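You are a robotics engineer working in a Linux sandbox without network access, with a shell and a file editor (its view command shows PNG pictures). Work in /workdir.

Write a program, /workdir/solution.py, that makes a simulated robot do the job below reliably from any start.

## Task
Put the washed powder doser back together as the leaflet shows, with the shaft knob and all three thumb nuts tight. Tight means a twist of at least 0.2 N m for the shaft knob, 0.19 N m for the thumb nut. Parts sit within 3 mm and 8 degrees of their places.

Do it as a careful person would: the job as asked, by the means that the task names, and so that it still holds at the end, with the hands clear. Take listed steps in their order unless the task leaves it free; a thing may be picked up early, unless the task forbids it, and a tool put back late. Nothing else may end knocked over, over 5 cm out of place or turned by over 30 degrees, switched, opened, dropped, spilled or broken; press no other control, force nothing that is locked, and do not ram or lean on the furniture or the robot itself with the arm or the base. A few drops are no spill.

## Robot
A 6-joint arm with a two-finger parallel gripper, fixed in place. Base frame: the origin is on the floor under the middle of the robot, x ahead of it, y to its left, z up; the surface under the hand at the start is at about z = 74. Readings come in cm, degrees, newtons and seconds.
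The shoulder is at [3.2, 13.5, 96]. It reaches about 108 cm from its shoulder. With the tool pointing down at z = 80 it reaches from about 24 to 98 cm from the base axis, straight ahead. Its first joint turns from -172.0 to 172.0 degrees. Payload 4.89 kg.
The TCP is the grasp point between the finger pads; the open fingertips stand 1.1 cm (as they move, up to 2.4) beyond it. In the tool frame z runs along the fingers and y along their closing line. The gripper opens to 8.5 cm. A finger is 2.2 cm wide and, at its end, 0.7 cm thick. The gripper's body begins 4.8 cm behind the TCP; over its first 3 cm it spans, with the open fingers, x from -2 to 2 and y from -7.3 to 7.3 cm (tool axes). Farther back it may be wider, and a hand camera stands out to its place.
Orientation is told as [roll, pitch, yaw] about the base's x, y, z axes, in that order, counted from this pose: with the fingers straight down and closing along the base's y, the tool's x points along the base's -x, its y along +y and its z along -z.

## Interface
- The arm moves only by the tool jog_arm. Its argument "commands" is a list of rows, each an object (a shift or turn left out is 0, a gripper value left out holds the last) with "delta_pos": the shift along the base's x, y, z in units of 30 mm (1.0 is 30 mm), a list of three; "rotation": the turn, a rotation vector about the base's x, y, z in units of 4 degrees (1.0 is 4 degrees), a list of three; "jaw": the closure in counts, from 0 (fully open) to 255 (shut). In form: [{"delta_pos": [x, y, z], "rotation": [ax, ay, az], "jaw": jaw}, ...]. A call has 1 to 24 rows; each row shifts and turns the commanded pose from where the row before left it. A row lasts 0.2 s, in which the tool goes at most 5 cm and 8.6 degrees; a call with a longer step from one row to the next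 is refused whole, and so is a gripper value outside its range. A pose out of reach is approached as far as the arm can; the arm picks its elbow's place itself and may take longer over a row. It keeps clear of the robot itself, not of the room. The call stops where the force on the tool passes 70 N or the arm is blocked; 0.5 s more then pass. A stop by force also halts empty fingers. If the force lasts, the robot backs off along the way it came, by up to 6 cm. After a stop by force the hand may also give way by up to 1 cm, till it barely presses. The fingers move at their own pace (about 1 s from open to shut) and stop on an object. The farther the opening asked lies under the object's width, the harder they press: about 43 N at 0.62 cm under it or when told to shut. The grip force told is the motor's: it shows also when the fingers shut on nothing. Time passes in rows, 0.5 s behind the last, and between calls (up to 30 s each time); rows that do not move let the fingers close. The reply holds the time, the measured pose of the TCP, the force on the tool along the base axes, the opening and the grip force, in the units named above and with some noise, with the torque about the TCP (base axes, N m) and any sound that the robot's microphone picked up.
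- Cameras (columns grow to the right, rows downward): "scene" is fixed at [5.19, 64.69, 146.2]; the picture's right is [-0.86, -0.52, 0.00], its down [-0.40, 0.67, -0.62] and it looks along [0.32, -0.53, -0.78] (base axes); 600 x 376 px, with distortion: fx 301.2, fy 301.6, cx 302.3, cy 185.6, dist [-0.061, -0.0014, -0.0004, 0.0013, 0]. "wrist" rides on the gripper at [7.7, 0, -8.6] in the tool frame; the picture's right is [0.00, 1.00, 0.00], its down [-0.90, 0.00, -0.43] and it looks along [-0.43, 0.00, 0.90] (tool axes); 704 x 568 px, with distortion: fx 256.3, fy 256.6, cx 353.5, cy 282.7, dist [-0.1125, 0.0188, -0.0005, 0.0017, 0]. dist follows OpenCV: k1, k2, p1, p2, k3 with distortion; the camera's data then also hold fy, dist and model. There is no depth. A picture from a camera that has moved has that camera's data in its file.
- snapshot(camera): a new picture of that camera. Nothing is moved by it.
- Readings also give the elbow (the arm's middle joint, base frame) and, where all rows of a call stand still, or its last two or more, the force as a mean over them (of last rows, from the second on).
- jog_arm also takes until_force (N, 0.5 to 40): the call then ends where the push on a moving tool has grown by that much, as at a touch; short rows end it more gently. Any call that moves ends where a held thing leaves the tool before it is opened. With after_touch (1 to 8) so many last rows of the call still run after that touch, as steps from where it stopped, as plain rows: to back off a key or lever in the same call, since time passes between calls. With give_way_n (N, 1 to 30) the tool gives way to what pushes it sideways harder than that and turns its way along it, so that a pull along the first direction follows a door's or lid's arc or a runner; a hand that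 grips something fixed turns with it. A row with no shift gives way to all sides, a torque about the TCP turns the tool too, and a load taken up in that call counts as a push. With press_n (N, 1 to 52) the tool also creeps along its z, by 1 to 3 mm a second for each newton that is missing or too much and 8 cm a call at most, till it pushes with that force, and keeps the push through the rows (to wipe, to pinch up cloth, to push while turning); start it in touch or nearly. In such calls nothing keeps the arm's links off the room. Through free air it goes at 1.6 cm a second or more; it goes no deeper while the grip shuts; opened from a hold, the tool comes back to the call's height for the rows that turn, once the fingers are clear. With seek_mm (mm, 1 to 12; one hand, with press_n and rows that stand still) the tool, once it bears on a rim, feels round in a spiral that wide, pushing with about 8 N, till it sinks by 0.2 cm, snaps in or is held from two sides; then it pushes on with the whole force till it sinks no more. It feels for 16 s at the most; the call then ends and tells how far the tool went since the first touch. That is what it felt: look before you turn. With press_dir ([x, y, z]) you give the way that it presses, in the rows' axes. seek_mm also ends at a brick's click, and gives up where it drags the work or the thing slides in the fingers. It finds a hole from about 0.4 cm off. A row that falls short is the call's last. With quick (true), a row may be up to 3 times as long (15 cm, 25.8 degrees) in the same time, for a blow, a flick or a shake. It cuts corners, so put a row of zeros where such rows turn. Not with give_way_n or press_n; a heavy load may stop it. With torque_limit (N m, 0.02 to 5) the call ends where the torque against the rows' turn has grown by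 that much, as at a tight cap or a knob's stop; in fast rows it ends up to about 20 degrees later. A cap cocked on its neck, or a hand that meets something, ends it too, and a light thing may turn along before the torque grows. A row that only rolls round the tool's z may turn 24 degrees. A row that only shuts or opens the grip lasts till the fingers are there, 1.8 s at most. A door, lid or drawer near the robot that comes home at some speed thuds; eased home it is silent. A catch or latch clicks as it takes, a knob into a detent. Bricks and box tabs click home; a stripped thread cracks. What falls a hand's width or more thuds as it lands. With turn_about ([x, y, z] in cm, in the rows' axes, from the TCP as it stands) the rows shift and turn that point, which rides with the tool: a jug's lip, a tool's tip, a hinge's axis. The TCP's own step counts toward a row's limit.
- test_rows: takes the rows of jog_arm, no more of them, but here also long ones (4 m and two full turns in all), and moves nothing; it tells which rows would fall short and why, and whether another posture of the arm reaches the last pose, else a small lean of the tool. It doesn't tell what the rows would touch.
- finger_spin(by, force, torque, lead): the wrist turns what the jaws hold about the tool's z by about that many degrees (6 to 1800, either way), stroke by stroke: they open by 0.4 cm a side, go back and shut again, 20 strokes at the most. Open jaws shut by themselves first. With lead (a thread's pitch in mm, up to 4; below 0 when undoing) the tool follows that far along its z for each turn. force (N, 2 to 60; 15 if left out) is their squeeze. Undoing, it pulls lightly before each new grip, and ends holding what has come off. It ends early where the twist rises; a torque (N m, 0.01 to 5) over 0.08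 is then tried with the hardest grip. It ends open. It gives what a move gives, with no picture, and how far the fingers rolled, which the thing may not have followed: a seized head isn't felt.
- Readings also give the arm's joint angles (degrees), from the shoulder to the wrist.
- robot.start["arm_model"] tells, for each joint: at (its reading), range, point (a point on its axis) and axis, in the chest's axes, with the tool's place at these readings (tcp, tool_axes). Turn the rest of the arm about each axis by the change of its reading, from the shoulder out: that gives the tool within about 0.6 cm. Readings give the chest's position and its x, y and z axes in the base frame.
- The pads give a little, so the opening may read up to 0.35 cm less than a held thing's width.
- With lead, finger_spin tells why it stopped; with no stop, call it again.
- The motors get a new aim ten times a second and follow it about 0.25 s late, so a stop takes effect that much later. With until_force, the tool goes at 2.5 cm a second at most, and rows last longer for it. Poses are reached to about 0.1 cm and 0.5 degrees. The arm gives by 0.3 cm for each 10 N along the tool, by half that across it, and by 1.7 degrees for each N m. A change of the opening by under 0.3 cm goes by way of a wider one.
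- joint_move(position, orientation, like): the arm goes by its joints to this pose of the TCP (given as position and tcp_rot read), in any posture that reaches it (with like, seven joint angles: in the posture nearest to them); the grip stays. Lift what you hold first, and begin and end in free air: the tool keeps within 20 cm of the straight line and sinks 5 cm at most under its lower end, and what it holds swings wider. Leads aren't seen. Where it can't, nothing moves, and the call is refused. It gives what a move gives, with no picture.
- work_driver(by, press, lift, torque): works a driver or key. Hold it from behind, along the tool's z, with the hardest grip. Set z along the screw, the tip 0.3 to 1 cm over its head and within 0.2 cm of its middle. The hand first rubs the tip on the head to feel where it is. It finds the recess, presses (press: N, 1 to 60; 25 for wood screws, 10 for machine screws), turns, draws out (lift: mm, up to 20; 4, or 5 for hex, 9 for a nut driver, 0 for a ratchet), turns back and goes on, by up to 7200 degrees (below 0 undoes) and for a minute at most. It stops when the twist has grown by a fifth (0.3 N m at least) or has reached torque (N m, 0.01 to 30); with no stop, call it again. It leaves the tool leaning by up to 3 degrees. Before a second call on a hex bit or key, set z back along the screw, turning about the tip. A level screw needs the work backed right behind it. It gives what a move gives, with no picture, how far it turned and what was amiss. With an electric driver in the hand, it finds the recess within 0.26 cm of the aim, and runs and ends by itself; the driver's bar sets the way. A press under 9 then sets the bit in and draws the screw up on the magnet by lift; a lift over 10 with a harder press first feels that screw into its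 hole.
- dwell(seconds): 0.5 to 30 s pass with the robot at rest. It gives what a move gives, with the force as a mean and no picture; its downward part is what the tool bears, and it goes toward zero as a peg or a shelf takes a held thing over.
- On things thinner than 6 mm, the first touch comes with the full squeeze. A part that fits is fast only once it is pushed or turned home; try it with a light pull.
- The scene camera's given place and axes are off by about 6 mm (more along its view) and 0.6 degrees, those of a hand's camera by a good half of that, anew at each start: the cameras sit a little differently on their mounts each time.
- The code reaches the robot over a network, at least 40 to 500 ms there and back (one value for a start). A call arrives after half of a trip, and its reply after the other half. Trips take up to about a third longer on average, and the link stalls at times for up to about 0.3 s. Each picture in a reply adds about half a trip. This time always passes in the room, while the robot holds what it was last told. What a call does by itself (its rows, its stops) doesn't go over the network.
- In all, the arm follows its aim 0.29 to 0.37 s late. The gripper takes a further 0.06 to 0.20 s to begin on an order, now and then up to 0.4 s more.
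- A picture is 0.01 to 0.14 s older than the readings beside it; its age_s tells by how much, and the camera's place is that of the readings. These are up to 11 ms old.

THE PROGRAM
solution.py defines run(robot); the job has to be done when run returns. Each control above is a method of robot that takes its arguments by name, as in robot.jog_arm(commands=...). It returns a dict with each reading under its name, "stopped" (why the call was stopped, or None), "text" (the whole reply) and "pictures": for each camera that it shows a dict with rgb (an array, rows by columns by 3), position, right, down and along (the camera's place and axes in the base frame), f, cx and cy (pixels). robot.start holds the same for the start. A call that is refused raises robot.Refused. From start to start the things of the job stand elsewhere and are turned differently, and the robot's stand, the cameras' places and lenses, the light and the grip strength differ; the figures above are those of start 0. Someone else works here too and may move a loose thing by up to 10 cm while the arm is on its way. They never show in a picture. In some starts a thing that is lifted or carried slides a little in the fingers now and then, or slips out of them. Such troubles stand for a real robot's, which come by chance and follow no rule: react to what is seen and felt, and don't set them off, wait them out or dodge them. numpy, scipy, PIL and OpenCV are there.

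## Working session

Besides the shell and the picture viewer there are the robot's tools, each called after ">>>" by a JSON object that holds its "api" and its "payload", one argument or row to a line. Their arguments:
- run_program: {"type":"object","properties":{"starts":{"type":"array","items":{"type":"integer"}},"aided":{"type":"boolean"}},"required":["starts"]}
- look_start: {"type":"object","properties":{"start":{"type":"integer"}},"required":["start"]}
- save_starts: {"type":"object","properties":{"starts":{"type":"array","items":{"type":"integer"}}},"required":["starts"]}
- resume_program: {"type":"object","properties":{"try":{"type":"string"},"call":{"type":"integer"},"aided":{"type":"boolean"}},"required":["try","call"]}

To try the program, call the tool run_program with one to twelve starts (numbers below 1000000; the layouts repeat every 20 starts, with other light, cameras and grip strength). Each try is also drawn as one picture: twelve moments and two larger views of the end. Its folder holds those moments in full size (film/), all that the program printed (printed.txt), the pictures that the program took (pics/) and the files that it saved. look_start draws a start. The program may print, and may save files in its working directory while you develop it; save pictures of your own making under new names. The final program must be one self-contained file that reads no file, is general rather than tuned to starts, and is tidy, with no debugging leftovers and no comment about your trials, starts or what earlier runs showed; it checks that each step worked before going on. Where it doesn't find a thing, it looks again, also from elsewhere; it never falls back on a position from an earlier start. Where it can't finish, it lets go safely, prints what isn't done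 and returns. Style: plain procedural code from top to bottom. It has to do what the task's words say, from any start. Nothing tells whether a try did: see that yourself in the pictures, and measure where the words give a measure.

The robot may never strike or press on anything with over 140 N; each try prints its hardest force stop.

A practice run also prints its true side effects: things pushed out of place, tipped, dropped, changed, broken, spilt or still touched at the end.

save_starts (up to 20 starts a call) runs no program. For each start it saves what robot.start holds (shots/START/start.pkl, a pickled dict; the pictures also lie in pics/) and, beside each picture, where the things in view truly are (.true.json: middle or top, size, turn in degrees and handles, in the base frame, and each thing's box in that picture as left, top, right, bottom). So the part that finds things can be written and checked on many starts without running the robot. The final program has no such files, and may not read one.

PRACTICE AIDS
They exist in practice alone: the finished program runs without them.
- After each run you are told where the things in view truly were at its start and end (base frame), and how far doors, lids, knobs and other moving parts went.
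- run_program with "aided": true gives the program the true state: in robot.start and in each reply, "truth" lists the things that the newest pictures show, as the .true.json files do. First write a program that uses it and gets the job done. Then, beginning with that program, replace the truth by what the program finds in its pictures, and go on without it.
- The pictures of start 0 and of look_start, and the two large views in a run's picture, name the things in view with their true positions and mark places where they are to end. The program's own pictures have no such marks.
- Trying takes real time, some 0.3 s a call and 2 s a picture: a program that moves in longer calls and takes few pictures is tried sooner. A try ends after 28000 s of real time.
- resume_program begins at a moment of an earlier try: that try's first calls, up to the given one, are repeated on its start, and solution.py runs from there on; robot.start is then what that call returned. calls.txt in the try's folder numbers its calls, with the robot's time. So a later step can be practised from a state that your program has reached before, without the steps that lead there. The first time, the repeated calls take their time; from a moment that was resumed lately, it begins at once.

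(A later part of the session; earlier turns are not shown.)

```bash
cd /workdir; for s in 33 5 19 10; do echo == $s; grep -E "TOSSED|TRUE.*UNKNOWN|HITCH|RESULT|laid|take .*tilt ([1-9][0-9])|comb|square" runs/021_start$s/log.txt | grep -v "tossed" | cut -c1-135 | uniq -f3 | head -52; done
```

```text
== 33
[42 t110 p17] TOSSED white disc 0 [-8.2  8.7 18.6]
[107 t266 p36] TOSSED sleeve 2 [ 4.4  1.4 20.6]
[194 t536 p75] comb sleeve 0.42 [ 67.7 -22.5  80.2] 74
[201 t585 p78] comb sleeve 0.39 [ 65.6 -17.7  80.1] 100
[201 t585 p78] TRUE sleeve [4.4 7.  7.6] [3.2, 3.2, 4.6] UNKNOWN
[232 t649 p86] TOSSED sleeve 3 [ 3.   6.6 20.9]
[310 t892 p121] take sleeve [ 66.6 -22.2  79.4] tilt 21 grip [0.   0.   5.64] 3.2 lean 21
[423 t1117 p152] square 0.2
[643 t1635 p180] laid nut [81.  6. 74.] tilt 0 [-0.04  0.1   0.01] 2.47
[729 t1842 p195] TOSSED screen 16 [ 5.2 -2.5 26.1]
[749 t1890 p204] TRUE screen [ 17.6 -28.5   1.6] [8.4, 8.4, 3.0] UNKNOWN
[765 t1950 p208] HITCH screen the fingers didn't close on it [ 63.1 -28.5 100.4] 2.19
[785 t1999 p217] TRUE screen [ 17.6 -28.5   1.6] [8.4, 8.4, 3.0] UNKNOWN
[785 t1999 p217] HITCH screen there is no way to grip it [ 62.4 -34.   99.4] 2.19
[793 t2019 p220] TRUE screen [ 17.6 -28.5   1.6] [8.4, 8.4, 3.0] UNKNOWN
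[793 t2019 p220] HITCH screen there is no way to grip it [ 62.5 -33.8  99.5] 2.19
[801 t2039 p223] TRUE screen [ 17.6 -28.5   1.6] [8.4, 8.4, 3.0] UNKNOWN
[801 t2039 p223] HITCH screen there is no way to grip it [ 62.6 -33.8  99.5] 2.19
[809 t2058 p226] TRUE screen [ 17.6 -28.5   1.6] [8.4, 8.4, 3.0] UNKNOWN
[809 t2058 p226] HITCH screen there is no way to grip it [ 62.4 -33.9  99.5] 2.19
[817 t2078 p229] TRUE screen [ 17.6 -28.5   1.6] [8.4, 8.4, 3.0] UNKNOWN
[817 t2078 p229] HITCH screen there is no way to grip it [ 62.5 -33.9  99.5] 2.19
[817 t2078 p229] RESULT LOST screen Hitch("the screen couldn't be fitted")
== 5
[42 t103 p17] TOSSED white disc 0 [-1.5  1.9 18.7]
[69 t170 p29] take white disc [ 67.5 -10.7  78. ] tilt 21 grip [-0.   -0.    3.59] 3.2 lean 21
[109 t259 p39] TOSSED ring 1 [-0.  0. 16.]
[154 t395 p56] laid ring [75.  6. 74.] tilt 0 [-0.1   0.24  0.03] 3.15
[192 t487 p67] TOSSED sleeve 2 [ 5.2  0.  20.7]
[314 t773 p113] HITCH sleeve it isn't where it was [56.8 -0.8 83.4] 4.06
[397 t942 p138] square -0.28
[414 t972 p142] TOSSED knob 9 [-0.   0.1 16.8]
[499 t1270 p180] comb knob 0.51 [ 67.9 -19.3  85. ] 79
[506 t1316 p183] take knob [ 67.  -20.2  84.3] tilt 78 grip [-1.53  0.52  2.63] 3.4 lean 23
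[526 t1367 p188] laid knob [ 39. -66.  74.] tilt 0 [-0.15  0.06  0.13] 3.37
[579 t1504 p195] take wiper [ 55.  -56.8  75. ] tilt 13 grip [-1.    0.    2.66] 2.2 lean 13
[616 t1568 p205] TOSSED nut 11 [-12.1   4.3  16.6]
[775 t1908 p224] HITCH nut there is no way to grip it [ 76.9 -20.4  96. ] 3.47
[783 t1955 p227] HITCH nut there is no way to grip it [59.5 -8.6 97.4] 3.47
[791 t2002 p230] HITCH nut there is no way to grip it [59.7 -8.5 97.4] 3.47
[799 t2050 p233] HITCH nut there is no way to grip it [59.7 -8.6 97.4] 3.47
[807 t2098 p236] HITCH nut there is no way to grip it [59.6 -8.6 97.4] 3.47
[815 t2146 p239] HITCH nut there is no way to grip it [59.7 -8.6 97.4] 3.47
[823 t2194 p242] HITCH nut there is no way to grip it [59.6 -8.6 97.4] 3.47
[823 t2194 p242] RESULT LOST nut Hitch("the nut couldn't be fitted")
== 19
[156 t319 p48] TOSSED sleeve 6 [-1.5 12.9 20.5]
[191 t402 p60] take sleeve [82.8 -3.  75.7] tilt 91 grip [-1.24  0.17  0.78] 3.2 lean 41
[209 t443 p65] laid sleeve [81.  -3.  78.6] tilt 180 [0.04 0.11 0.12] 3.15
[230 t500 p71] TOSSED sleeve 7 [ 4.2 10.3 20.9]
[244 t540 p77] take sleeve [ 69.2 -25.6  75.6] tilt 91 grip [-1.14 -0.03  4.11] 3.2 lean 57
[263 t590 p82] laid sleeve [ 72. -18.  74.] tilt 0 [ 0.18 -0.15  0.12] 3.23
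[306 t690 p95] square 1.88
[321 t715 p98] HITCH knob the fingers didn't close on it [65.2 12.7 84.1] 4.29
[376 t873 p108] take wiper [ 15.  -51.2  75. ] tilt 13 grip [-1.    0.    2.66] 2.2 lean 13
[395 t912 p113] TOSSED wiper 10 [-4.2  7.8 18.7]
[422 t990 p125] take wiper [ 35.7 -25.8  76.2] tilt 179 grip [ 3.31  0.03 -2.02] 2.22 lean 0
[441 t1044 p130] laid wiper [ 69.  -15.   75.2] tilt 179 [0.35 0.29 0.04] 2.2
[449 t1065 p133] take wiper [ 69.4 -14.1  75.3] tilt 179 grip [-3.38 -0.05 -1.49] 2.23 lean 35
[467 t1113 p138] laid wiper [ 69.1 -15.1  78.4] tilt 90 [ 0.1  -0.09  0.03] 2.2
[475 t1134 p141] take wiper [ 69.2 -15.2  78.4] tilt 90 grip [0.21 0.   1.51] 2.2 lean 49
[493 t1181 p146] laid wiper [ 68.9 -15.   75.1] tilt 14 [-0.07 -0.19 -0.03] 2.21
[502 t1203 p149] take wiper [ 69.1 -15.4  76.3] tilt 167 grip [-2.31 -0.02 -1.12] 2.21 lean 48
[520 t1251 p154] laid wiper [ 68.9 -14.8  78.4] tilt 90 [-0.05 -0.23  0.04] 2.2
[528 t1272 p157] take wiper [ 70.1 -15.5  78.4] tilt 90 grip [ 0.21 -0.    1.51] 2.2 lean 49
[546 t1323 p162] laid wiper [ 68.9 -15.   75.1] tilt 14 [0.09 0.06 0.01] 2.19
[555 t1345 p165] take wiper [ 69.2 -14.9  76.2] tilt 167 grip [-2.31 -0.04 -1.12] 2.23 lean 48
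[573 t1393 p170] laid wiper [ 68.9 -15.2  78.4] tilt 90 [-0.16  0.03  0.02] 2.19
[582 t1416 p173] take wiper [ 68.8 -15.2  78.4] tilt 90 grip [ 0.1  -0.    1.41] 2.2 lean 42
[602 t1470 p178] laid wiper [ 68.9 -15.   75.1] tilt 14 [-0.16 -0.12  0.07] 2.21
[611 t1493 p181] take wiper [ 69.4 -15.1  75.3] tilt 180 grip [-2.7  -0.01 -1.57] 2.22 lean 0
[629 t1539 p186] laid wiper [ 69.  -15.   75.2] tilt 180 [-0.09  0.05  0.02] 2.2
[638 t1561 p189] take wiper [ 68.9 -15.   75.3] tilt 179 grip [-3.38 -0.04 -1.49] 2.22 lean 35
[656 t1610 p194] laid wiper [ 68.8 -14.9  78.4] tilt 90 [ 0.03 -0.11 -0.01] 2.18
[664 t1629 p197] take wiper [ 69.2 -16.1  78.4] tilt 90 grip [ 0.21 -0.    1.51] 2.2 lean 49
[683 t1680 p202] laid wiper [ 68.9 -15.   75.1] tilt 14 [-0.09  0.05  0.13] 2.2
[692 t1702 p205] take wiper [ 69.4 -15.2  75.2] tilt 179 grip [-0.71  0.03 -1.57] 2.23 lean 0
[710 t1749 p210] laid wiper [ 69.  -15.   75.2] tilt 179 [-0.06 -0.18  0.02] 2.17
[719 t1772 p213] take wiper [ 69.  -15.4  75.2] tilt 180 grip [-3.38 -0.01 -1.49] 2.21 lean 35
[730 t1806 p217] HITCH wiper it isn't where it was [ 74.3 -13.5  79.6] 3.14
[744 t1851 p223] take wiper [ 69.  -15.4  75.3] tilt 180 grip [-3.38 -0.01 -1.49] 2.2 lean 35
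[764 t1907 p228] laid wiper [ 69.1 -14.8  78.4] tilt 90 [-0.14 -0.18  0.02] 2.21
[773 t1929 p231] take wiper [ 69.  -14.9  78.3] tilt 90 grip [0.04 0.   2.02] 2.2 lean 56
[793 t1982 p236] laid wiper [ 69.1 -15.1  75.1] tilt 14 [-0.15 -0.09  0.02] 2.2
[801 t2003 p239] take wiper [ 68.8 -14.9  76.2] tilt 167 grip [-2.31  0.02 -1.12] 2.21 lean 48
[820 t2055 p244] laid wiper [ 68.8 -14.8  78.4] tilt 90 [-0.09 -0.25  0.06] 2.23
[828 t2074 p247] take wiper [ 69.2 -16.2  78.4] tilt 90 grip [ 0.82 -0.    1.94] 2.2 lean 56
[847 t2124 p252] laid wiper [ 69.1 -15.   75.1] tilt 14 [-0.02 -0.06 -0.06] 2.23
[856 t2146 p255] take wiper [ 68.8 -14.8  76.3] tilt 167 grip [-3.09  0.12 -1.18] 2.27 lean 47
[874 t2196 p260] laid wiper [78.4 -8.7 78.4] tilt 90 [ 0.12 -0.08  0.12] 2.2
[883 t2219 p263] RESULT LOST wiper Hitch("the wiper couldn't be fitted")
== 10
[34 t98 p16] HITCH white disc it isn't where it was [58.5  7.5 81.5] 4.12
[79 t218 p30] HITCH ring the move ended early (stopped in row 22: the held thing left the tool; the commanded pose is now the measured 
[126 t366 p47] laid ring [78. -6. 74.] tilt 0 [-0.08 -0.04  0.03] 3.19
[199 t528 p68] HITCH sleeve it slipped out of the fingers [86.2  6.6 83.1] 0.0
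[247 t648 p82] TOSSED sleeve 5 [-4.9 -0.1 18.7]
[320 t884 p115] comb sleeve 0.42 [ 68.1 -21.3  85.1] 70
[327 t932 p118] comb sleeve 0.39 [ 64.9 -22.5  84.9] 75
[327 t932 p118] TRUE sleeve [-43.4 -17.  -67.9] [3.2, 3.2, 4.6] UNKNOWN
[358 t995 p126] HITCH sleeve the move ended early (stopped in row 1: the held thing left the tool; the commanded pose is now the measur
[436 t1262 p161] comb sleeve 0.38 [ 62.7 -22.5  84.6] 76
[443 t1309 p164] comb sleeve 0.25 [86.8 15.1 80. ] 46
[443 t1309 p164] TRUE sleeve [-43.4 -17.  -67.9] [3.2, 3.2, 4.6] UNKNOWN
[463 t1369 p169] HITCH sleeve it wasn't found [ 54.8 -25.3  91.4] 3.72
[543 t1626 p205] comb sleeve 0.43 [ 63.8 -20.9  84.4] 93
[550 t1674 p208] comb sleeve 0.39 [ 57.7 -34.7  85.2] 83
[550 t1674 p208] TRUE sleeve [-43.4 -17.  -67.9] [3.2, 3.2, 4.6] UNKNOWN
[550 t1674 p208] HITCH sleeve it wasn't found [ 63.8 -21.8  95.1] 3.72
[628 t1933 p243] comb sleeve 0.45 [ 58.3 -27.3  82. ] 90
[635 t1981 p246] comb sleeve 0.43 [ 68.2 -21.2  85. ] 77
[642 t2002 p249] comb sleeve 0.43 [ 64.  -22.2  84.8] 80
[649 t2026 p252] TRUE sleeve [-43.4 -17.  -67.9] [3.2, 3.2, 4.6] UNKNOWN
[649 t2026 p252] RESULT LOST sleeve Lost()
[666 t2069 p256] square 0.47
[683 t2103 p260] TOSSED knob 9 [-4.  11.5 18.2]
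[753 t2300 p270] take wiper [41.1 -8.8 75. ] tilt 13 grip [-1.    0.    2.66] 2.2 lean 13
[772 t2341 p275] TOSSED wiper 10 [-8.4  6.  16.5]
[836 t2513 p297] TOSSED nut 11 [-9.9  8.8 16.9]
[875 t2623 p312] HITCH nut it slipped out of the fingers [67.7 23.2 80.3] 0.0
[974 t2872 p330] HITCH nut it slipped out of the fingers [78.6 23.4 80.4] 0.0
[988 t2914 p336] take nut [57.3 -9.8 74.3] tilt 19 grip [-0.18  0.31  3.09] 2.4 lean 7
[1003 t2963 p340] HITCH nut the fingers met something on their way down [ 59.1 -10.5  86.5] 4.07
[1029 t3038 p349] HITCH nut it slipped out of the fingers [56.9 -9.4 80.6] 0.0
[1056 t3124 p358] laid nut [63.  6. 74.] tilt 0 [-0.    0.05  0.04] 2.44
[1076 t3176 p364] TOSSED nut 13 [-2.7 14.3 17.9]
[1091 t3229 p370] take nut [79.5 22.9 75.2] tilt 90 grip [-1.62  0.43  2.18] 2.4 lean 35
[1111 t3282 p375] laid nut [78. 21. 74.] tilt 0 [-0.19 -0.03 -0.01] 2.53
[1211 t3495 p382] take nut [103.5   6.7  75.2] tilt 89 grip [-1.92  0.66  0.86] 1.69 lean 18
[1229 t3535 p387] laid nut [80.7  5.2 75.2] tilt 89 [-0.1   0.1  -0.01] 1.61
[1237 t3557 p390] take nut [80.6  5.3 75.2] tilt 90 grip [-1.14 -0.11  2.7 ] 2.4 lean 56
[1256 t3606 p395] laid nut [81.  6. 74.] tilt 0 [-0.03  0.07 -0.05] 2.45
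[1414 t3938 p415] TOSSED lid 17 [  1.6 -13.6  26. ]
```

```bash
cd /workdir; ls; ls src; wc -l src/*; cat build.sh; ls runs | tail -20
```

```text
__pycache__
build.sh
old
pics
runs
shots
solution.py
src
start0
tmp
a_core.py
b_pic.py
c_fit.py
d_find.py
e_move.py
f_plan.py
g_seat.py
g_turn.py
h_hand.py
j_search.py
k_fit.py
z_run.py
   92 src/a_core.py
  152 src/b_pic.py
  227 src/c_fit.py
  213 src/d_find.py
  155 src/e_move.py
  281 src/f_plan.py
   43 src/g_seat.py
  124 src/g_turn.py
  153 src/h_hand.py
  175 src/j_search.py
  240 src/k_fit.py
  172 src/z_run.py
 2027 total
#!/bin/bash
# usage: build.sh [extra.py] | build.sh final
cd /workdir
if [ "$1" = final ]; then cat src/*.py | grep -v '#DBG$' > solution.py
else cat src/*.py tmp/dbg.py $1 > solution.py
fi
python3 -m py_compile solution.py
017_start6
017_start7
017_start9
018_start29
018_start31
018_start34
018_start35
018_start38
018_start39
019_start0
020_start21
020_start24
020_start25
020_start30
020_start36
020_start58
021_start10
021_start19
021_start33
021_start5
```

```bash
cd /workdir; cat src/a_core.py src/b_pic.py
```

```text
"""Assembles the powder doser in the order of its leaflet.

Lengths are in cm, angles in degrees, forces in N. A pose is a pair (place, rotation matrix).
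The doser's frame has its origin on the table under the shaft, x away from the label, y to the left.
"""
from itertools import product
from types import SimpleNamespace

import cv2
import numpy as np
from scipy.spatial import ConvexHull, cKDTree
from scipy.spatial.transform import Rotation

TABLE = 74.0
UP = np.array([0.0, 0.0, 1.0])
FINGERS_DOWN = np.diag([-1.0, 1.0, -1.0])
CAMERA_IN_TOOL = np.array([7.68, 0.0, -8.58])
CAMERA_SLANT = 25.5
FULL_OPENING = 8.53
SPARE = 0.9

S = SimpleNamespace()


class Hitch(Exception):
    """A step didn't go as planned."""


# ---------------------------------------------------------------- geometry

def turn(vector):
    return Rotation.from_rotvec(np.radians(vector)).as_matrix()


def turn_vector(R):
    return np.degrees(Rotation.from_matrix(R).as_rotvec())


def about_z(angle):
    return turn([0, 0, angle])


def heading(vector):
    return np.degrees(np.arctan2(vector[1], vector[0]))


def wrap(angle, period=360):
    return (angle + period / 2) % period - period / 2


def unit(vectors):
    return vectors / np.maximum(np.linalg.norm(vectors, axis=-1, keepdims=True), 1e-9)


def apart(a, b):
    return float(np.hypot(a[0] - b[0], a[1] - b[1]))


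def tilt_of(R):
    return np.degrees(np.arccos(np.clip(R[2, 2], -1, 1)))


def compose(a, b):
    return a[0] + a[1] @ b[0], a[1] @ b[1]


def invert(a):
    return -a[1].T @ a[0], a[1].T


def place(pose, points):
    return pose[0] + np.asarray(points, float) @ pose[1].T


def level_pose(x, y, z, yaw=0.0):
    return np.array([x, y, z], float), about_z(yaw)


def tool_axes(yaw, lean=0.0):
    """The tool with its camera behind it as seen along yaw, the fingers leaning ahead by lean."""
    return about_z(yaw) @ turn([0, -lean, 0]) @ FINGERS_DOWN


def tip_depth(width):
    """How far the fingertips stand beyond the TCP at this opening."""
    return 2.4 + 5.715 * (np.sqrt(1 - (width / 11.43 - 0.105) ** 2) - 0.9945)


def box_corners(x, y, z):
    return np.array([[a, b, c] for a in x for b in y for c in z], float)


# ---------------------------------------------------------------- pictures

def make_view(picture, width=None):
    """A picture with what is needed to measure in it; width is the opening, for the wrist camera."""
    view = SimpleNamespace(
        image=np.array(picture["rgb"][:480], np.uint8), width=width, on_wrist=width is not None, maps={},
        origin=np.array(picture["position"], float),
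        axes=Rotation.from_matrix(np.c_[picture["right"], picture["down"], picture["along"]]).as_matrix(),
        focal=np.array([picture["f"], picture.get("fy", picture["f"])]),
        centre=np.array([picture["cx"], picture["cy"]]),
        dist=np.array(picture.get("dist", [0] * 5), float))
    if view.on_wrist:
        R = view.axes @ (turn([0, -CAMERA_SLANT, 0]) @ about_z(90)).T
        view.tool = view.origin - R @ CAMERA_IN_TOOL, R
    view.free = free_of_gripper(view)
    view.colour = balanced(view)
    return view


def camera_pose(view, mount=None):
    if not view.on_wrist:
        return view.origin, view.axes
    mount = S.mount if mount is None else mount
    return view.origin + view.axes @ mount[:3], view.axes @ turn(mount[3:])


def project(view, points, mount=None):
    """Pixels of points; those that the lens can't see come out far off the picture."""
    origin, axes = camera_pose(view, mount)
    q = (points - origin) @ axes
    depth = np.maximum(q[..., 2], 1e-3)
    x, y = q[..., 0] / depth, q[..., 1] / depth
    k1, k2, p1, p2, k3 = view.dist
    r2 = np.minimum(x * x + y * y, 5.0)
    gain = 1 + r2 * (k1 + r2 * (k2 + r2 * k3))
    u = x * gain + 2 * p1 * x * y + p2 * (r2 + 2 * x * x)
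    v = y * gain + 2 * p2 * x * y + p1 * (r2 + 2 * y * y)
    return np.clip(np.stack([u, v], -1) * view.focal + view.centre, -5000, 5000)


def on_plane(view, pixels, z):
    """Where the rays through these pixels meet the level z."""
    K = np.array([[view.focal[0], 0, view.centre[0]], [0, view.focal[1], view.centre[1]], [0, 0, 1]])
    flat = cv2.undistortPointsIter(np.array(pixels, float).reshape(-1, 1, 2), K, view.dist, None, None,
                                   (cv2.TERM_CRITERIA_COUNT, 25, 0)).reshape(-1, 2)
    origin, axes = camera_pose(view)
    rays = np.c_[flat, np.ones(len(flat))] @ axes.T
    return origin + rays * ((z - origin[2]) / np.minimum(rays[:, 2:], -1e-3))


def sample(image, pixels, how=cv2.INTER_LINEAR):
    grid = pixels.reshape(-1, 1, 2) if pixels.ndim == 2 else pixels
    values = cv2.remap(image, grid.astype(np.float32), None, how)
    return values.reshape(pixels.shape[:-1] + image.shape[2:]).astype(np.float32)


def sees(view, pixels):
    return sample(view.free, pixels) > 252 if len(pixels) else np.zeros(0, bool)


def free_of_gripper(view):
    """255 where the picture shows the room, 0 where it shows the gripper."""
    free = np.full(view.image.shape[:2], 255, np.uint8)
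    if view.on_wrist:
        half, tip = view.width / 2, tip_depth(view.width)
        pad = box_corners((-1.1, 1.1), (half - 0.05, half + 0.8), (tip - 4, tip))
        back = box_corners((-1.35, 1.35), (half + 0.4, half + 1.5), (tip - 4, tip - 1.3))
        link = np.r_[box_corners((-2, 2), (half, half + 3.1), (tip - 5.6, tip - 3.7)),
                     box_corners((-2, 2), (0.6, 7.0), (-8.0, -7.0))]
        palm = box_corners((-3.1, 3.1), (0, 4), (-8.0, -6.2))
        for corners in (pad, back, link, palm):
            for side in (1, -1):
                pixels = project(view, place(view.tool, corners * [1, side, 1]))
                cv2.fillConvexPoly(free, cv2.convexHull(pixels.astype(np.int32)), 0)
    free[[0, -1]] = free[:, [0, -1]] = 0
    margin = 7 if S.calibrated or not view.on_wrist else 27
    return cv2.erode(free, np.ones((margin, margin), np.uint8))


def greenness(colour):
    return (colour[..., 1] - (colour[..., 0] + colour[..., 2]) / 2) / (colour.sum(-1) + 30)


def balanced(view):
    """The picture scaled so that the green table has its usual colour."""
    smooth = cv2.GaussianBlur(view.image.astype(np.float32), (0, 0), 0.7)
    some = smooth[::4, ::4][view.free[::4, ::4] > 0]
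    green = greenness(some)
    table = some[(green > 0.035) & (green < 0.16) & (some[:, 1] > 35)]
    gain = np.array([92, 120, 96]) / np.median(table, 0) if len(table) > 200 else 1
    return np.clip(smooth * np.float32(gain) + 0.5, 0, 255).astype(np.uint8)


def plan_grid(middle, half, step):
    """The x, y of a square of cells around middle, as an array of rows by columns by 2."""
    line = np.arange(-half, half + step / 2, step)
    return np.stack(np.meshgrid(middle[0] + line, middle[1] + line), -1)


def plan_view(view, grid, z):
    """The picture laid onto the level z: its colours, and where it shows that level."""
    pixels = project(view, np.dstack([grid, np.full(grid.shape[:2], z)]))
    return sample(view.colour, pixels), sees(view, pixels)


def ramp(values, low, high):
    return np.clip((values - low) / (high - low), 0, 1).astype(np.float32)


def spread(image, kernel):
    return cv2.filter2D(image.astype(np.float32), -1, kernel.astype(np.float32), borderType=cv2.BORDER_CONSTANT)


def mean_under(values, seen, kernel):
    """The mean of the seen values under a stencil, and the share of the stencil that was seen."""
    share = spread(seen, kernel / kernel.sum())
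    return spread(values * seen, kernel / kernel.sum()) / np.maximum(share, 0.05), share


def table_colour(colour):
    green = greenness(colour)
    return (ramp(green, 0.025, 0.05) * ramp(green, 0.2, 0.15) * ramp(colour[..., 1], 20, 40)
            * (colour[..., 1] > 1.05 * colour[..., 0]))


def pale_colour(colour):
    return ramp(greenness(colour), 0.05, 0.025) * ramp(colour.min(-1), 70, 100)


def spot_doser(view, middle, half):
    """The best match for the doser's pale plate on the green table: its score and rough pose."""
    step = 0.5
    grid = plan_grid(middle, half, step)
    colour, seen = plan_view(view, grid, TABLE + 4)
    pale, table, light = pale_colour(colour), table_colour(colour), np.log(colour.sum(-1) + 30)
    stencil = plan_grid((0, 0), 19, step)
    radius = np.linalg.norm(stencil, axis=-1)
    inner, _ = mean_under(light, seen, (radius > 5) & (radius < 7))
    outer, _ = mean_under(light, seen, (radius > 7.6) & (radius < 8.5))
    best = 0, None
    for yaw in range(0, 180, 5):
        u, v = np.moveaxis(np.abs(stencil @ about_z(yaw)[:2, :2]), -1, 0)
        outside = np.maximum(u - 8.5, v - 12.5)
        plate, share = mean_under(pale, seen, outside < -0.3)
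        border, _ = mean_under(table, seen, (outside > 0.3) & (outside < 2.5))
        score = plate ** 2 * border * ramp(share, 0.3, 0.9) * (0.5 + 0.5 * ramp(inner - outer, 0, 0.15))
        cell = np.unravel_index(score.argmax(), score.shape)
        if score[cell] > best[0]:
            best = float(score[cell]), level_pose(*grid[cell], TABLE, yaw)
    return best
```

```bash
cd /workdir; cat src/c_fit.py src/d_find.py
```

```text
# ---------------------------------------------------------------- shapes, and fitting them to pictures

# Colour mixes that are high on a thing and low beside it; ANY takes every change of colour.
ANY, LIGHT, DARK, PALE = (0, 0, 0), (0.6, 0.6, 0.6), (-0.6, -0.6, -0.6), (0.9, -0.2, 0.9)
BLUE, RED, YELLOW, GREEN = (-0.6, -0.5, 1.1), (1.1, -0.7, -0.3), (1.0, 0.1, -1.1), (-1.4, 1.2, -0.2)


def wall_edges(points, normals, low, high, mix):
    """The top and foot of an upright wall, in rows: a point, the normals of its two faces, the colour mix."""
    ones = np.ones((len(points), 1))
    return np.r_[np.c_[points, high * ones, normals, 0 * ones, ones * UP, ones * mix],
                 np.c_[points, low * ones, normals, 0 * ones, -ones * UP, ones * mix]]


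def circle(radius, low, high, mix, at=(0, 0), hole=False):
    angles = np.linspace(0, 2 * np.pi, int(16 + 11 * radius), endpoint=False)
    normals = np.c_[np.cos(angles), np.sin(angles)]
    return wall_edges(at + radius * normals, -normals if hole else normals, low, high, mix)


def polygon(corners, low, high, mix, hole=False, gap=0.5):
    corners, rows = np.array(corners, float), []
    sides = np.roll(corners, -1, 0) - corners
    normals = unit(sides[:, ::-1] * [1, -1]) * (-1 if hole else 1)
    for corner, side, normal, before in zip(corners, sides, normals, np.roll(normals, 1, 0)):
        count = max(2, int(np.linalg.norm(side) / gap))
        steps = (np.arange(count)[:, None] + 1) / (count + 1)
        rows.append(wall_edges(corner + steps * side, np.tile(normal, (count, 1)), low, high, mix))
        if not hole:
            rows += [np.r_[corner, z, normal, 0, before, 0, mix] for z in np.arange(low + gap, high - gap / 2, gap)]
    return np.vstack(rows)


def rectangle(half_x, half_y):
    return [(half_x, -half_y), (half_x, half_y), (-half_x, half_y), (-half_x, -half_y)]


def six_round(radius, first=0):
    return [radius * about_z(first + 60 * k)[:2, 0] for k in range(6)]


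def star(low, high):
    angles = np.linspace(0, 2 * np.pi, 48, endpoint=False)
    points = (1.5 + 0.14 * np.cos(6 * angles))[:, None] * np.c_[np.cos(angles), np.sin(angles)]
    along = unit(np.roll(points, -1, 0) - np.roll(points, 1, 0))
    return wall_edges(points, np.c_[along[:, 1], -along[:, 0]], low, high, DARK)


def marking(corners, at, R, mix):
    """A flat figure on a face, in rows: a point, the face's normal, the way out of the figure, the colour mix."""
    points, out, face, mixes = np.split(polygon(corners, 0, 0, mix, gap=0.25), 4, axis=1)
    return np.c_[place((at, R), points), face @ R.T, out @ R.T, mixes][face[:, 2] > 0]


def shape(*outlines, posts=(), marks=(), pieces=()):
    """posts are round columns (x, y, radius, foot, top); pieces are convex bodies (corners, colour mix)."""
    edges, marks = (np.vstack([np.empty((0, 12)), *rows]) for rows in (outlines, marks))
    return SimpleNamespace(edges=edges, posts=posts, marks=marks, pieces=pieces)


def rim(radius, count=36):
    angles = np.linspace(0, 2 * np.pi, count, endpoint=False)
    return radius * np.c_[np.cos(angles), np.sin(angles)]


def drum(*profile, at=(0, 0)):
    """The corners of a round piece, given as (radius, height) pairs."""
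    return np.vstack([np.c_[at + rim(radius), np.full(36, z)] for radius, z in profile])


def round_marks(radius, height, mix):
    """A round figure on the foot and on the top of a part."""
    corners = rim(radius, int(6 + 9 * radius))
    return [marking(corners, z * UP, turn([roll, 0, 0]), mix) for z, roll in ((0, 180), (height, 0))]


POCKETS = six_round(4.8)
WIPER_POST, BRIDGE_POSTS, HOPPER_SEAT = (-4.0, 10.0), ((4.8, 10.0), (4.8, -10.0)), (4.8, 0.0)
WIPER_HOLE = -3.05
BRIDGE_RIM = [(11.6, -1.4), (11.6, 1.4), (10.8, 2.2), (-10.8, 2.2),
              (-11.6, 1.4), (-11.6, -1.4), (-10.8, -2.2), (10.8, -2.2)]

SHAPES = {
    "doser": shape(polygon(rectangle(8.5, 12.5), 3.9, 3.9, PALE), circle(7.37, 4.5, 4.5, LIGHT),
                   posts=[(*WIPER_POST, 1.0, 5.5, 10), *[(*at, 0.8, 5.5, 11) for at in BRIDGE_POSTS]]),
    "white disc": shape(circle(7.2, 0.05, 0.97, PALE), *[circle(1.645, 0.1, 0.9, PALE, at, True) for at in POCKETS]),
    "blue disc": shape(circle(7.2, 0.1, 0.75, BLUE), *[circle(1.645, 0.2, 0.7, BLUE, at, True) for at in POCKETS]),
    "ring": shape(circle(1.6, 0.12, 1.17, RED), circle(0.94, 1.17, 1.17, RED, hole=True)),
    "sleeve": shape(circle(1.6, 4.57, 4.57, LIGHT), circle(1.37, 4.57, 4.57, LIGHT, hole=True)),
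    "knob": shape(star(1.0, 2.05)),
    "nut": shape(circle(1.2, 0.44, 1.57, YELLOW)),
    "wiper": shape(polygon(rectangle(4.35, 1.1), 0, 1.2, GREEN, gap=0.25), marks=[
        marking(six_round(0.8, 30), (WIPER_HOLE, 0, 1.2), np.eye(3), DARK),
        marking(six_round(0.8, 30), (WIPER_HOLE, 0, 0), turn([180, 0, 0]), DARK),
        *[marking(rectangle(1.8, 0.6), (2.2, 0.15 * side, -0.6), turn([-90 * side, 0, 0]), DARK) for side in (1, -1)]]),
    "bridge": shape(polygon(BRIDGE_RIM, 0.95, 0.95, PALE), circle(1.67, 0.8, 0.95, PALE, hole=True),
                    *[circle(0.47, 0.9, 0.9, PALE, (x, 0), True) for x in (-10, 10)]),
    "hopper": shape(circle(4.6, 11.3, 11.3, PALE), circle(4.28, 11.3, 11.3, LIGHT, hole=True)),
    "screen": shape(circle(4.2, 0.43, 0.5, PALE)),
    "lid": shape(circle(4.7, 0.72, 0.98, YELLOW)),
}

# The parts as they look from any side.
WHOLES = {
    **SHAPES,
    "sleeve": shape(pieces=[(drum((1.6, 0), (1.6, 4.6)), ANY)],
                    marks=round_marks(1.6, 4.6, LIGHT) + round_marks(1.37, 4.6, DARK)),
    "ring": shape(pieces=[(drum((1.6, 0.03), (1.6, 1.17)), RED)]),
    "nut": shape(pieces=[(drum((1.21, 0.46), (1.21, 1.6)), YELLOW), (drum((0.87, 0), (0.87, 0.5)), YELLOW)],
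                 marks=round_marks(0.5, 1.6, DARK)),
    "knob": shape(pieces=[(drum((1.4, 0), (1.4, 0.8)), ANY), (drum((1.36, 0.8), (1.36, 2.1)), DARK),
                          *[(drum((0.4, 0.95), (0.4, 2.05), at=at), DARK) for at in six_round(1.24)]],
                  marks=round_marks(1.44, 2.2, LIGHT)[:1]),
    "hopper": shape(pieces=[(drum((1.6, 0), (1.6, 2.9)), ANY), (drum((2.05, 2.7), (2.05, 3.2)), ANY),
                            (drum((1.56, 3.2), (4.45, 7.1), (4.45, 11)), ANY), (drum((4.6, 10.9), (4.6, 11.2)), ANY)],
                    marks=round_marks(4.28, 11.3, DARK)[1:]),
}


def silhouette(view, pieces, pose, mount):
    """Points on the common outline of convex pieces, in rows: the point, the way along the outline, the colour mix."""
    hulls, rows = [], []
    for corners, mix in pieces:
        pixels = project(view, place(pose, corners), mount)
        order = cv2.convexHull(pixels.astype(np.float32), returnPoints=False)[:, 0]
        loop = np.r_[order, order[0]]
        lengths = np.r_[0, np.cumsum(np.linalg.norm(np.diff(pixels[loop], axis=0), axis=1))]
        steps = np.arange(1, lengths[-1] - 1, max(3, lengths[-1] / 80))
        here, ahead = (np.stack([np.interp(steps + k, lengths, line) for line in corners[loop].T], 1) for k in (-1, 1))
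        rows.append(np.c_[(here + ahead) / 2, unit(ahead - here), np.tile(mix, (len(steps), 1))])
        hulls.append(pixels[loop])
    rows = np.vstack(rows)
    pixels, outer = project(view, place(pose, rows[:, :3]), mount), np.ones(len(rows), bool)
    for hull in hulls:
        inward = unit(np.diff(hull, axis=0))[:, ::-1] * [-1, 1]
        outer &= (pixels @ inward.T - (hull[:-1] * inward).sum(1)).min(1) < 0.5
    return rows[outer]


def visible_edges(view, form, pose, mount):
    """The points of the shape's silhouette in its own frame, with their pixels, normals and colour mixes."""
    eye = place(invert(pose), camera_pose(view, mount)[0])
    points, first, second, _ = np.split(form.edges, 4, axis=1)
    grazing = ((eye - points) * first).sum(1) * ((eye - points) * second).sum(1) < 0
    facing = (unit(eye - form.marks[:, :3]) * form.marks[:, 3:6]).sum(1) > 0.55
    points, first, second, mix = np.split(np.r_[form.edges[grazing], form.marks[facing]], 4, axis=1)
    normal, along = first + second, unit(np.cross(first, second))
    normal[grazing.sum():] = second[grazing.sum():]
    for x, y, radius, low, high in form.posts:
        toward = eye[:2] - (x, y)
        for side in (1, -1):
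            out = about_z(heading(toward) + side * np.degrees(np.arccos(min(1, radius / apart(eye, (x, y))))))[:, 0]
            line = np.array([(x, y, z) + radius * out for z in np.arange(low, high, 0.15)])
            points, normal = np.r_[points, line], np.r_[normal, 0 * line + out]
            along, mix = np.r_[along, 0 * line + UP], np.r_[mix, 0 * line]
    if form.pieces:
        line, way, mixes = np.split(silhouette(view, form.pieces, pose, mount), 3, axis=1)
        points, normal = np.r_[points, line], np.r_[normal, unit(np.cross(way, line - eye))]
        along, mix = np.r_[along, way], np.r_[mix, mixes]
    pixels = project(view, place(pose, points), mount)
    way = project(view, place(pose, points + 0.02 * along), mount) - pixels
    across = unit(np.c_[way[:, 1], -way[:, 0]])
    opening = project(view, place(pose, points + 0.02 * normal), mount) - pixels
    across *= np.where((across * opening).sum(1, keepdims=True) < 0, -1, 1)
    seen = sees(view, pixels)
    return points[seen], pixels[seen], across[seen], mix[seen]


def edge_offsets(view, pixels, across, mix, reach):
    """How far along each normal the best edge lies, in pixels, and how strong it is."""
    steps = np.arange(-reach - 1, reach + 1.01, 0.5)
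    line = pixels[:, None] + steps[None, :, None] * across[:, None]
    side = 0.7 * np.c_[across[:, 1], -across[:, 0]][:, None]
    colour = (sample(view.image, line + side, cv2.INTER_CUBIC) + sample(view.image, line - side, cv2.INTER_CUBIC)) / 2
    drop = colour[:, :-2] - colour[:, 2:]
    strength = np.where(mix.any(1)[:, None], (drop * mix[:, None]).sum(2), np.linalg.norm(drop, axis=2))
    before, here, after = strength[:, :-2], strength[:, 1:-1], strength[:, 2:]
    peaks = np.where((here >= before) & (here > after), here, 0)
    best = np.arange(len(pixels)), (peaks * np.exp(-0.5 * (steps[2:-2] / reach) ** 2)).argmax(1)
    bend = np.minimum(before[best] - 2 * here[best] + after[best], -1e-6)
    return steps[2:-2][best[1]] + np.clip(0.25 * (before[best] - after[best]) / bend, -0.3, 0.3), peaks[best]


def nudged(pose, change):
    return pose[0] + change[:3], turn(change[3:6]) @ pose[1]


ON_TABLE, FREE = (1, 1, 0, 0, 0, 10), (1, 1, 1, 10, 10, 10)


def fit(views, form, pose, slack=ON_TABLE, reaches=(5, 3, 2, 1.5), mount_slack=(0,) * 6):
    """Moves the pose (and the camera on its mount) till the shape's edges lie on those in the pictures.

    slack is how far each of the three shifts and three turns may be off. Returns the pose, the mount,
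    the share of the edge points in view that found their edge, and their number.
    """
    sigma = np.r_[slack, mount_slack, 0.3].astype(float)
    state, loose = np.zeros(13), np.flatnonzero(sigma)

    def misses(x):
        now, mount = nudged(pose, x), S.mount + x[6:12]
        return np.concatenate([((project(view, place(now, points), mount) - goals) * across).sum(1) + x[12]
                               for view, points, goals, across in pairs])

    for reach in reaches:
        pairs, weights = [], []
        for view in views:
            points, pixels, across, mix = visible_edges(view, form, nudged(pose, state), S.mount + state[6:12])
            if len(points):
                offsets, strength = edge_offsets(view, pixels, across, mix, reach)
                pairs.append((view, points, pixels + offsets[:, None] * across, across))
                weights.append(ramp(strength, 3, 12))
        if not pairs:
            return pose, S.mount, 0.0, 0
        weights = np.concatenate(weights)
        miss = misses(state)
        slopes = np.stack([(misses(state + 1e-3 * np.eye(13)[k]) - miss) / 1e-3 for k in loose], 1)
        change = np.zeros(len(loose))
        for scale in reach * np.array([1, 0.6, 0.4, 0.3, 0.25, 0.25]):
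            trust = weights / (1 + ((miss + slopes @ change) / scale) ** 2) ** 2
            normal = slopes.T @ (slopes * trust[:, None]) + np.diag(sigma[loose] ** -2.0)
            change = -np.linalg.solve(normal, slopes.T @ (trust * miss) + state[loose] / sigma[loose] ** 2)
        state[loose] += change
    support = float(np.mean(weights * (np.abs(misses(state)) < 0.8)))
    return nudged(pose, state), S.mount + state[6:12], support, len(weights)


# ---------------------------------------------------------------- finding the parts

def hue_band(low, high, least):
    def measure(colour):
        hue, saturation, value = np.moveaxis(cv2.cvtColor(colour, cv2.COLOR_RGB2HSV), -1, 0)
        inside = np.abs(wrap(hue - (low + high) / 2)) < (high - low) / 2
        return inside * ramp(saturation, least - 0.1, least + 0.1) * ramp(value, 30, 50)
    return measure


def black_colour(colour):
    return ramp(colour.max(-1), 55, 35)


def holder_colour(colour):
    return ramp(colour.max(-1), 110, 90) * ramp(greenness(colour), 0.045, 0.025)


def plain_colour(colour):
    high, low = colour.max(-1), colour.min(-1)
    return ramp(greenness(colour), 0.058, 0.04) * ramp((high - low) / (high + 30), 0.45, 0.3)


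def bright_line(colour):
    light = np.log(colour[..., 0] + colour[..., 2] + 30)
    return ramp(light - cv2.GaussianBlur(light, (0, 0), 2.5), 0, 0.15)


COLOURS = {"table": table_colour, "pale": pale_colour, "black": black_colour, "holder": holder_colour,
           "plain": plain_colour, "line": bright_line, "blue": hue_band(195, 235, 0.25),
           "red": hue_band(-20, 20, 0.45), "yellow": hue_band(28, 84, 0.3), "green": hue_band(122, 160, 0.5)}

COUNTS = {"lid": 1, "blue disc": 1, "white disc": 1, "screen": 1, "bridge": 1, "wiper": 1,
          "ring": 1, "nut": 3, "sleeve": 6, "hopper": 1, "knob": 1}
SIDES = {"white disc": 6, "blue disc": 6, "knob": 6, "bridge": 2, "wiper": 1}

# The room that a part takes on the table: all within FEET of its CORES.
FEET = {"lid": 4.7, "blue disc": 7.2, "white disc": 7.2, "screen": 4.2, "bridge": 2.2, "wiper": 0.8,
        "ring": 1.6, "nut": 1.2, "sleeve": 1.6, "hopper": 1.8, "knob": 1.5}
CORES = {**{kind: [(0, 0, 0)] for kind in FEET}, "bridge": [(x, 0, 0) for x in range(-9, 10)],
         "wiper": [(x, 0, 0) for x in range(-3, 4)]}

# For each round part: its colour, and the height and radii of a ring that has this colour all round.
RINGS = {"lid": ("yellow", 0.95, 2.5, 4.5), "blue disc": ("blue", 0.8, 6.5, 7.1),
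         "white disc": ("pale", 1.0, 6.5, 7.1), "hopper": ("line", 11.55, 4.3, 4.7),
         "screen": ("pale", 0.3, 2.0, 4.1), "ring": ("red", 1.2, 1.0, 1.55), "nut": ("yellow", 1.5, 0.5, 1.15),
         "sleeve": ("line", 4.6, 1.38, 1.62), "knob": ("black", 2.0, 0.5, 1.35)}


def restricted(view, z, inside):
    """The part of the view that shows the points of the level z for which inside is above 0."""
    rows, columns = view.free.shape
    pixels = 8.0 * np.stack(np.meshgrid(range(columns // 8 + 2), range(rows // 8 + 2)), -1)
    depth = inside(on_plane(view, pixels, z)).reshape(pixels.shape[:2])
    free = view.free * (cv2.warpAffine(depth, 8.0 * np.eye(2, 3), (columns, rows)) > 0)
    return SimpleNamespace(**{**vars(view), "free": free})


def off_plate(points):
    return (np.abs(place(invert(S.base), points)[:, :2]) - (8.6, 12.6)).max(1)


def on_table(points):
    """How far inside the table's outline these points are."""
    return -(points[..., :2] @ S.outline[:, :2].T + S.outline[:, 2]).max(-1)


def table_view(view):
    """The view without what the doser's plate hides."""
    return restricted(restricted(view, TABLE + 3.1, off_plate), TABLE + 3.9, off_plate)


def masked(view, points, margin):
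    """The view without the places where it shows these points, each grown by this margin."""
    free, sizes = view.free.copy(), 1 + margin * view.focal[0] / np.linalg.norm(points - view.origin, axis=1)
    for (x, y), size in zip(project(view, points), sizes):
        cv2.circle(free, (round(x), round(y)), int(size), 0, -1)
    return SimpleNamespace(**{**vars(view), "free": free})


def colour_map(view, colour):
    """0 to 255 for how much each pixel has this colour."""
    if colour not in view.maps:
        view.maps[colour] = (255 * COLOURS[colour](view.colour.astype(np.float32))).astype(np.uint8)
    return view.maps[colour]


def fused(views, grid, z, colour):
    """How much each cell of the level z has this colour, over all views, and where any of them shows it."""
    coarse = grid[0, 0] + 8 * (grid[:len(grid) // 8 + 2, :len(grid) // 8 + 2] - grid[0, 0])
    points = np.dstack([coarse, np.full(coarse.shape[:2], z)])
    total = weight = 0
    for view in views:
        nearness = (30 / np.linalg.norm(points - view.origin, axis=-1)) ** 3
        fine = cv2.warpAffine(np.dstack([project(view, points), nearness]).astype(np.float32),
                              8.0 * np.eye(2, 3), grid.shape[:2])
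        share = sees(view, fine[..., :2]) * fine[..., 2]
        total, weight = total + sample(colour_map(view, colour), fine[..., :2]) * share, weight + share
    return total / np.maximum(255 * weight, 1e-6), weight > 0


def peaks_of(score, grid, least, spacing, most=12):
    score, found = score.copy(), []
    while len(found) < most and score.max() > least:
        cell = np.unravel_index(score.argmax(), score.shape)
        found.append((float(score[cell]), cell))
        score[np.linalg.norm(grid - grid[cell], axis=-1) < spacing] = 0
    return found


def on_green(views, grid, radius):
    """Near 1 where a thing of this radius would be surrounded by the table."""
    step = grid[0, 1, 0] - grid[0, 0, 0]
    table, seen = fused(views, grid, TABLE, "table")
    far = np.linalg.norm(plan_grid((0, 0), radius + 4, step), axis=-1)
    return ramp(mean_under(table, seen, (far > radius + 0.5) & (far < radius + 4))[0], 0.2, 0.4)


def spot_round(kind, views, middle, half):
    colour, height, inner, outer = RINGS[kind]
    step, least = (0.15, 0.15 if kind == "hopper" else 0.3) if colour == "line" else (0.25, 0.5)
    grid = plan_grid(middle, half, step)
    values, seen = fused(views, grid, TABLE + height, colour)
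    stencil = plan_grid((0, 0), step * round((outer + 1.6) / step), step)
    far, sector = np.linalg.norm(stencil, axis=-1), np.degrees(np.arctan2(stencil[..., 1], stencil[..., 0])) // 60
    band = (far >= inner) & (far <= outer)
    sixths = np.sort([mean_under(values, seen, band & (sector == k))[0] for k in range(-3, 3)], axis=0)
    beside, _ = mean_under(values, seen, (far > outer + 0.5) & (far < outer + 1.5))
    score = (sixths[:3].mean(0) - beside) * on_green(views, grid, outer)
    return [(value, level_pose(*grid[cell], TABLE)) for value, cell in peaks_of(score, grid, least, outer)]


def spot_bridge(views, middle, half):
    grid, stencil = plan_grid(middle, half, 0.5), plan_grid((0, 0), 13.5, 0.5)
    values, seen = fused(views, grid, TABLE + 1, "pale")
    scores = []
    for yaw in range(0, 180, 4):
        u, v = np.moveaxis(np.abs(stencil @ about_z(yaw)[:2, :2]), -1, 0)
        outside = np.maximum(u - 11.6, v - 2.2)
        inside, share = mean_under(values, seen, outside < 0)
        beside, _ = mean_under(values, seen, (outside > 0.2) & (outside < 1.4))
        scores.append((inside - beside) * ramp(share, 0.1, 0.6))
    score, turned = np.max(scores, 0) * on_green(views, grid, 6), np.argmax(scores, 0)
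    return [(value, level_pose(*grid[cell], TABLE, 4 * turned[cell]))
            for value, cell in peaks_of(score, grid, 0.4, 8, 3)]


def spot_wiper(views, middle, half):
    grid = plan_grid(middle, half, 0.25)
    values, _ = fused(views, grid, TABLE + 2.2, "green")
    score = 3 * cv2.GaussianBlur(values, (0, 0), 8) * on_green(views, grid, 4)
    found = []
    for value, cell in peaks_of(score, grid, 0.25, 8, 3):
        near = (np.linalg.norm(grid - grid[cell], axis=-1) < 8) & (values > 0.2)
        _, axes = np.linalg.eigh(np.cov(grid[near].T, aweights=values[near]))
        ends = np.percentile(grid[near] @ axes, [3, 97], axis=0)
        found.append((value, level_pose(*(axes @ ends.mean(0)), TABLE, heading(axes[:, 1]))))
    return found


def spot(kind, views, middle, half):
    """Rough places where a part of this kind seems to stand, the likeliest first, each with its score."""
    if kind in RINGS:
        return spot_round(kind, views, middle, half)
    return (spot_bridge if kind == "bridge" else spot_wiper)(views, middle, half)


def showing(views, point, most):
    """The nearest of the views that show this point."""
    shown = [view for view in views if sees(view, project(view, point[None]))[0]]
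    return sorted(shown, key=lambda view: np.linalg.norm(view.origin - point))[:most]


def table_slack(kind):
    return {"wiper": FREE, "hopper": (1, 1, 0.5, 0, 0, 0)}.get(kind, ON_TABLE)


def measure(kind, views, rough):
    """The exact pose of a part that was spotted, and the support that the pictures give it."""
    views, guesses = showing(views, rough[0] + UP, 4), [rough]
    if SIDES.get(kind) == 6:
        guesses = [compose(rough, level_pose(0, 0, 0, yaw)) for yaw in (0, 15, 30, 45)]
    if kind == "wiper":
        lies = [((0, 0, 1.0), (0, -13, 0)), ((0, 0, 1.6), (0, 0, 0)), ((0, 0.6, 1.3), (90, 0, 0)),
                ((0, -0.6, 1.3), (-90, 0, 0))]
        guesses = [compose(compose(rough, level_pose(0, 0, 0, yaw)), (np.array(at), turn(roll)))
                   for yaw in (0, 180) for at, roll in lies]
    fits = [fit(views, SHAPES[kind], guess, table_slack(kind), (8, 5, 3, 2, 1.5)) for guess in guesses]
    pose, _, support, _ = max(fits, key=lambda result: result[2])
    return pose, support


def overlap(kind, pose, other):
    """Whether a part in this pose would stand inside the other."""
    core, others = place(pose, CORES[kind]), place(other.pose, CORES[other.kind])
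    return np.linalg.norm(core[:, None, :2] - others[:, :2], axis=-1).min() < FEET[kind] + FEET[other.kind] - 0.5


def find_parts(views, middle, half):
    """Adds the parts that are still missed, and that these views show, to the loose ones."""
    views = [table_view(view) for view in views]
    for kind in COUNTS:
        for _, rough in spot(kind, views, middle, half) if missed(kind) else ():
            if missed(kind) and not any(overlap(kind, rough, part) for part in S.loose):
                pose, support = measure(kind, views, rough)
                if support > 0.5 and not any(overlap(kind, pose, part) for part in S.loose):
                    S.loose.append(SimpleNamespace(kind=kind, pose=pose, slack=table_slack(kind)))


def missed(kind):
    return COUNTS[kind] - sum(part.kind == kind for part in S.loose + S.fitted + [S.held] if part)
```

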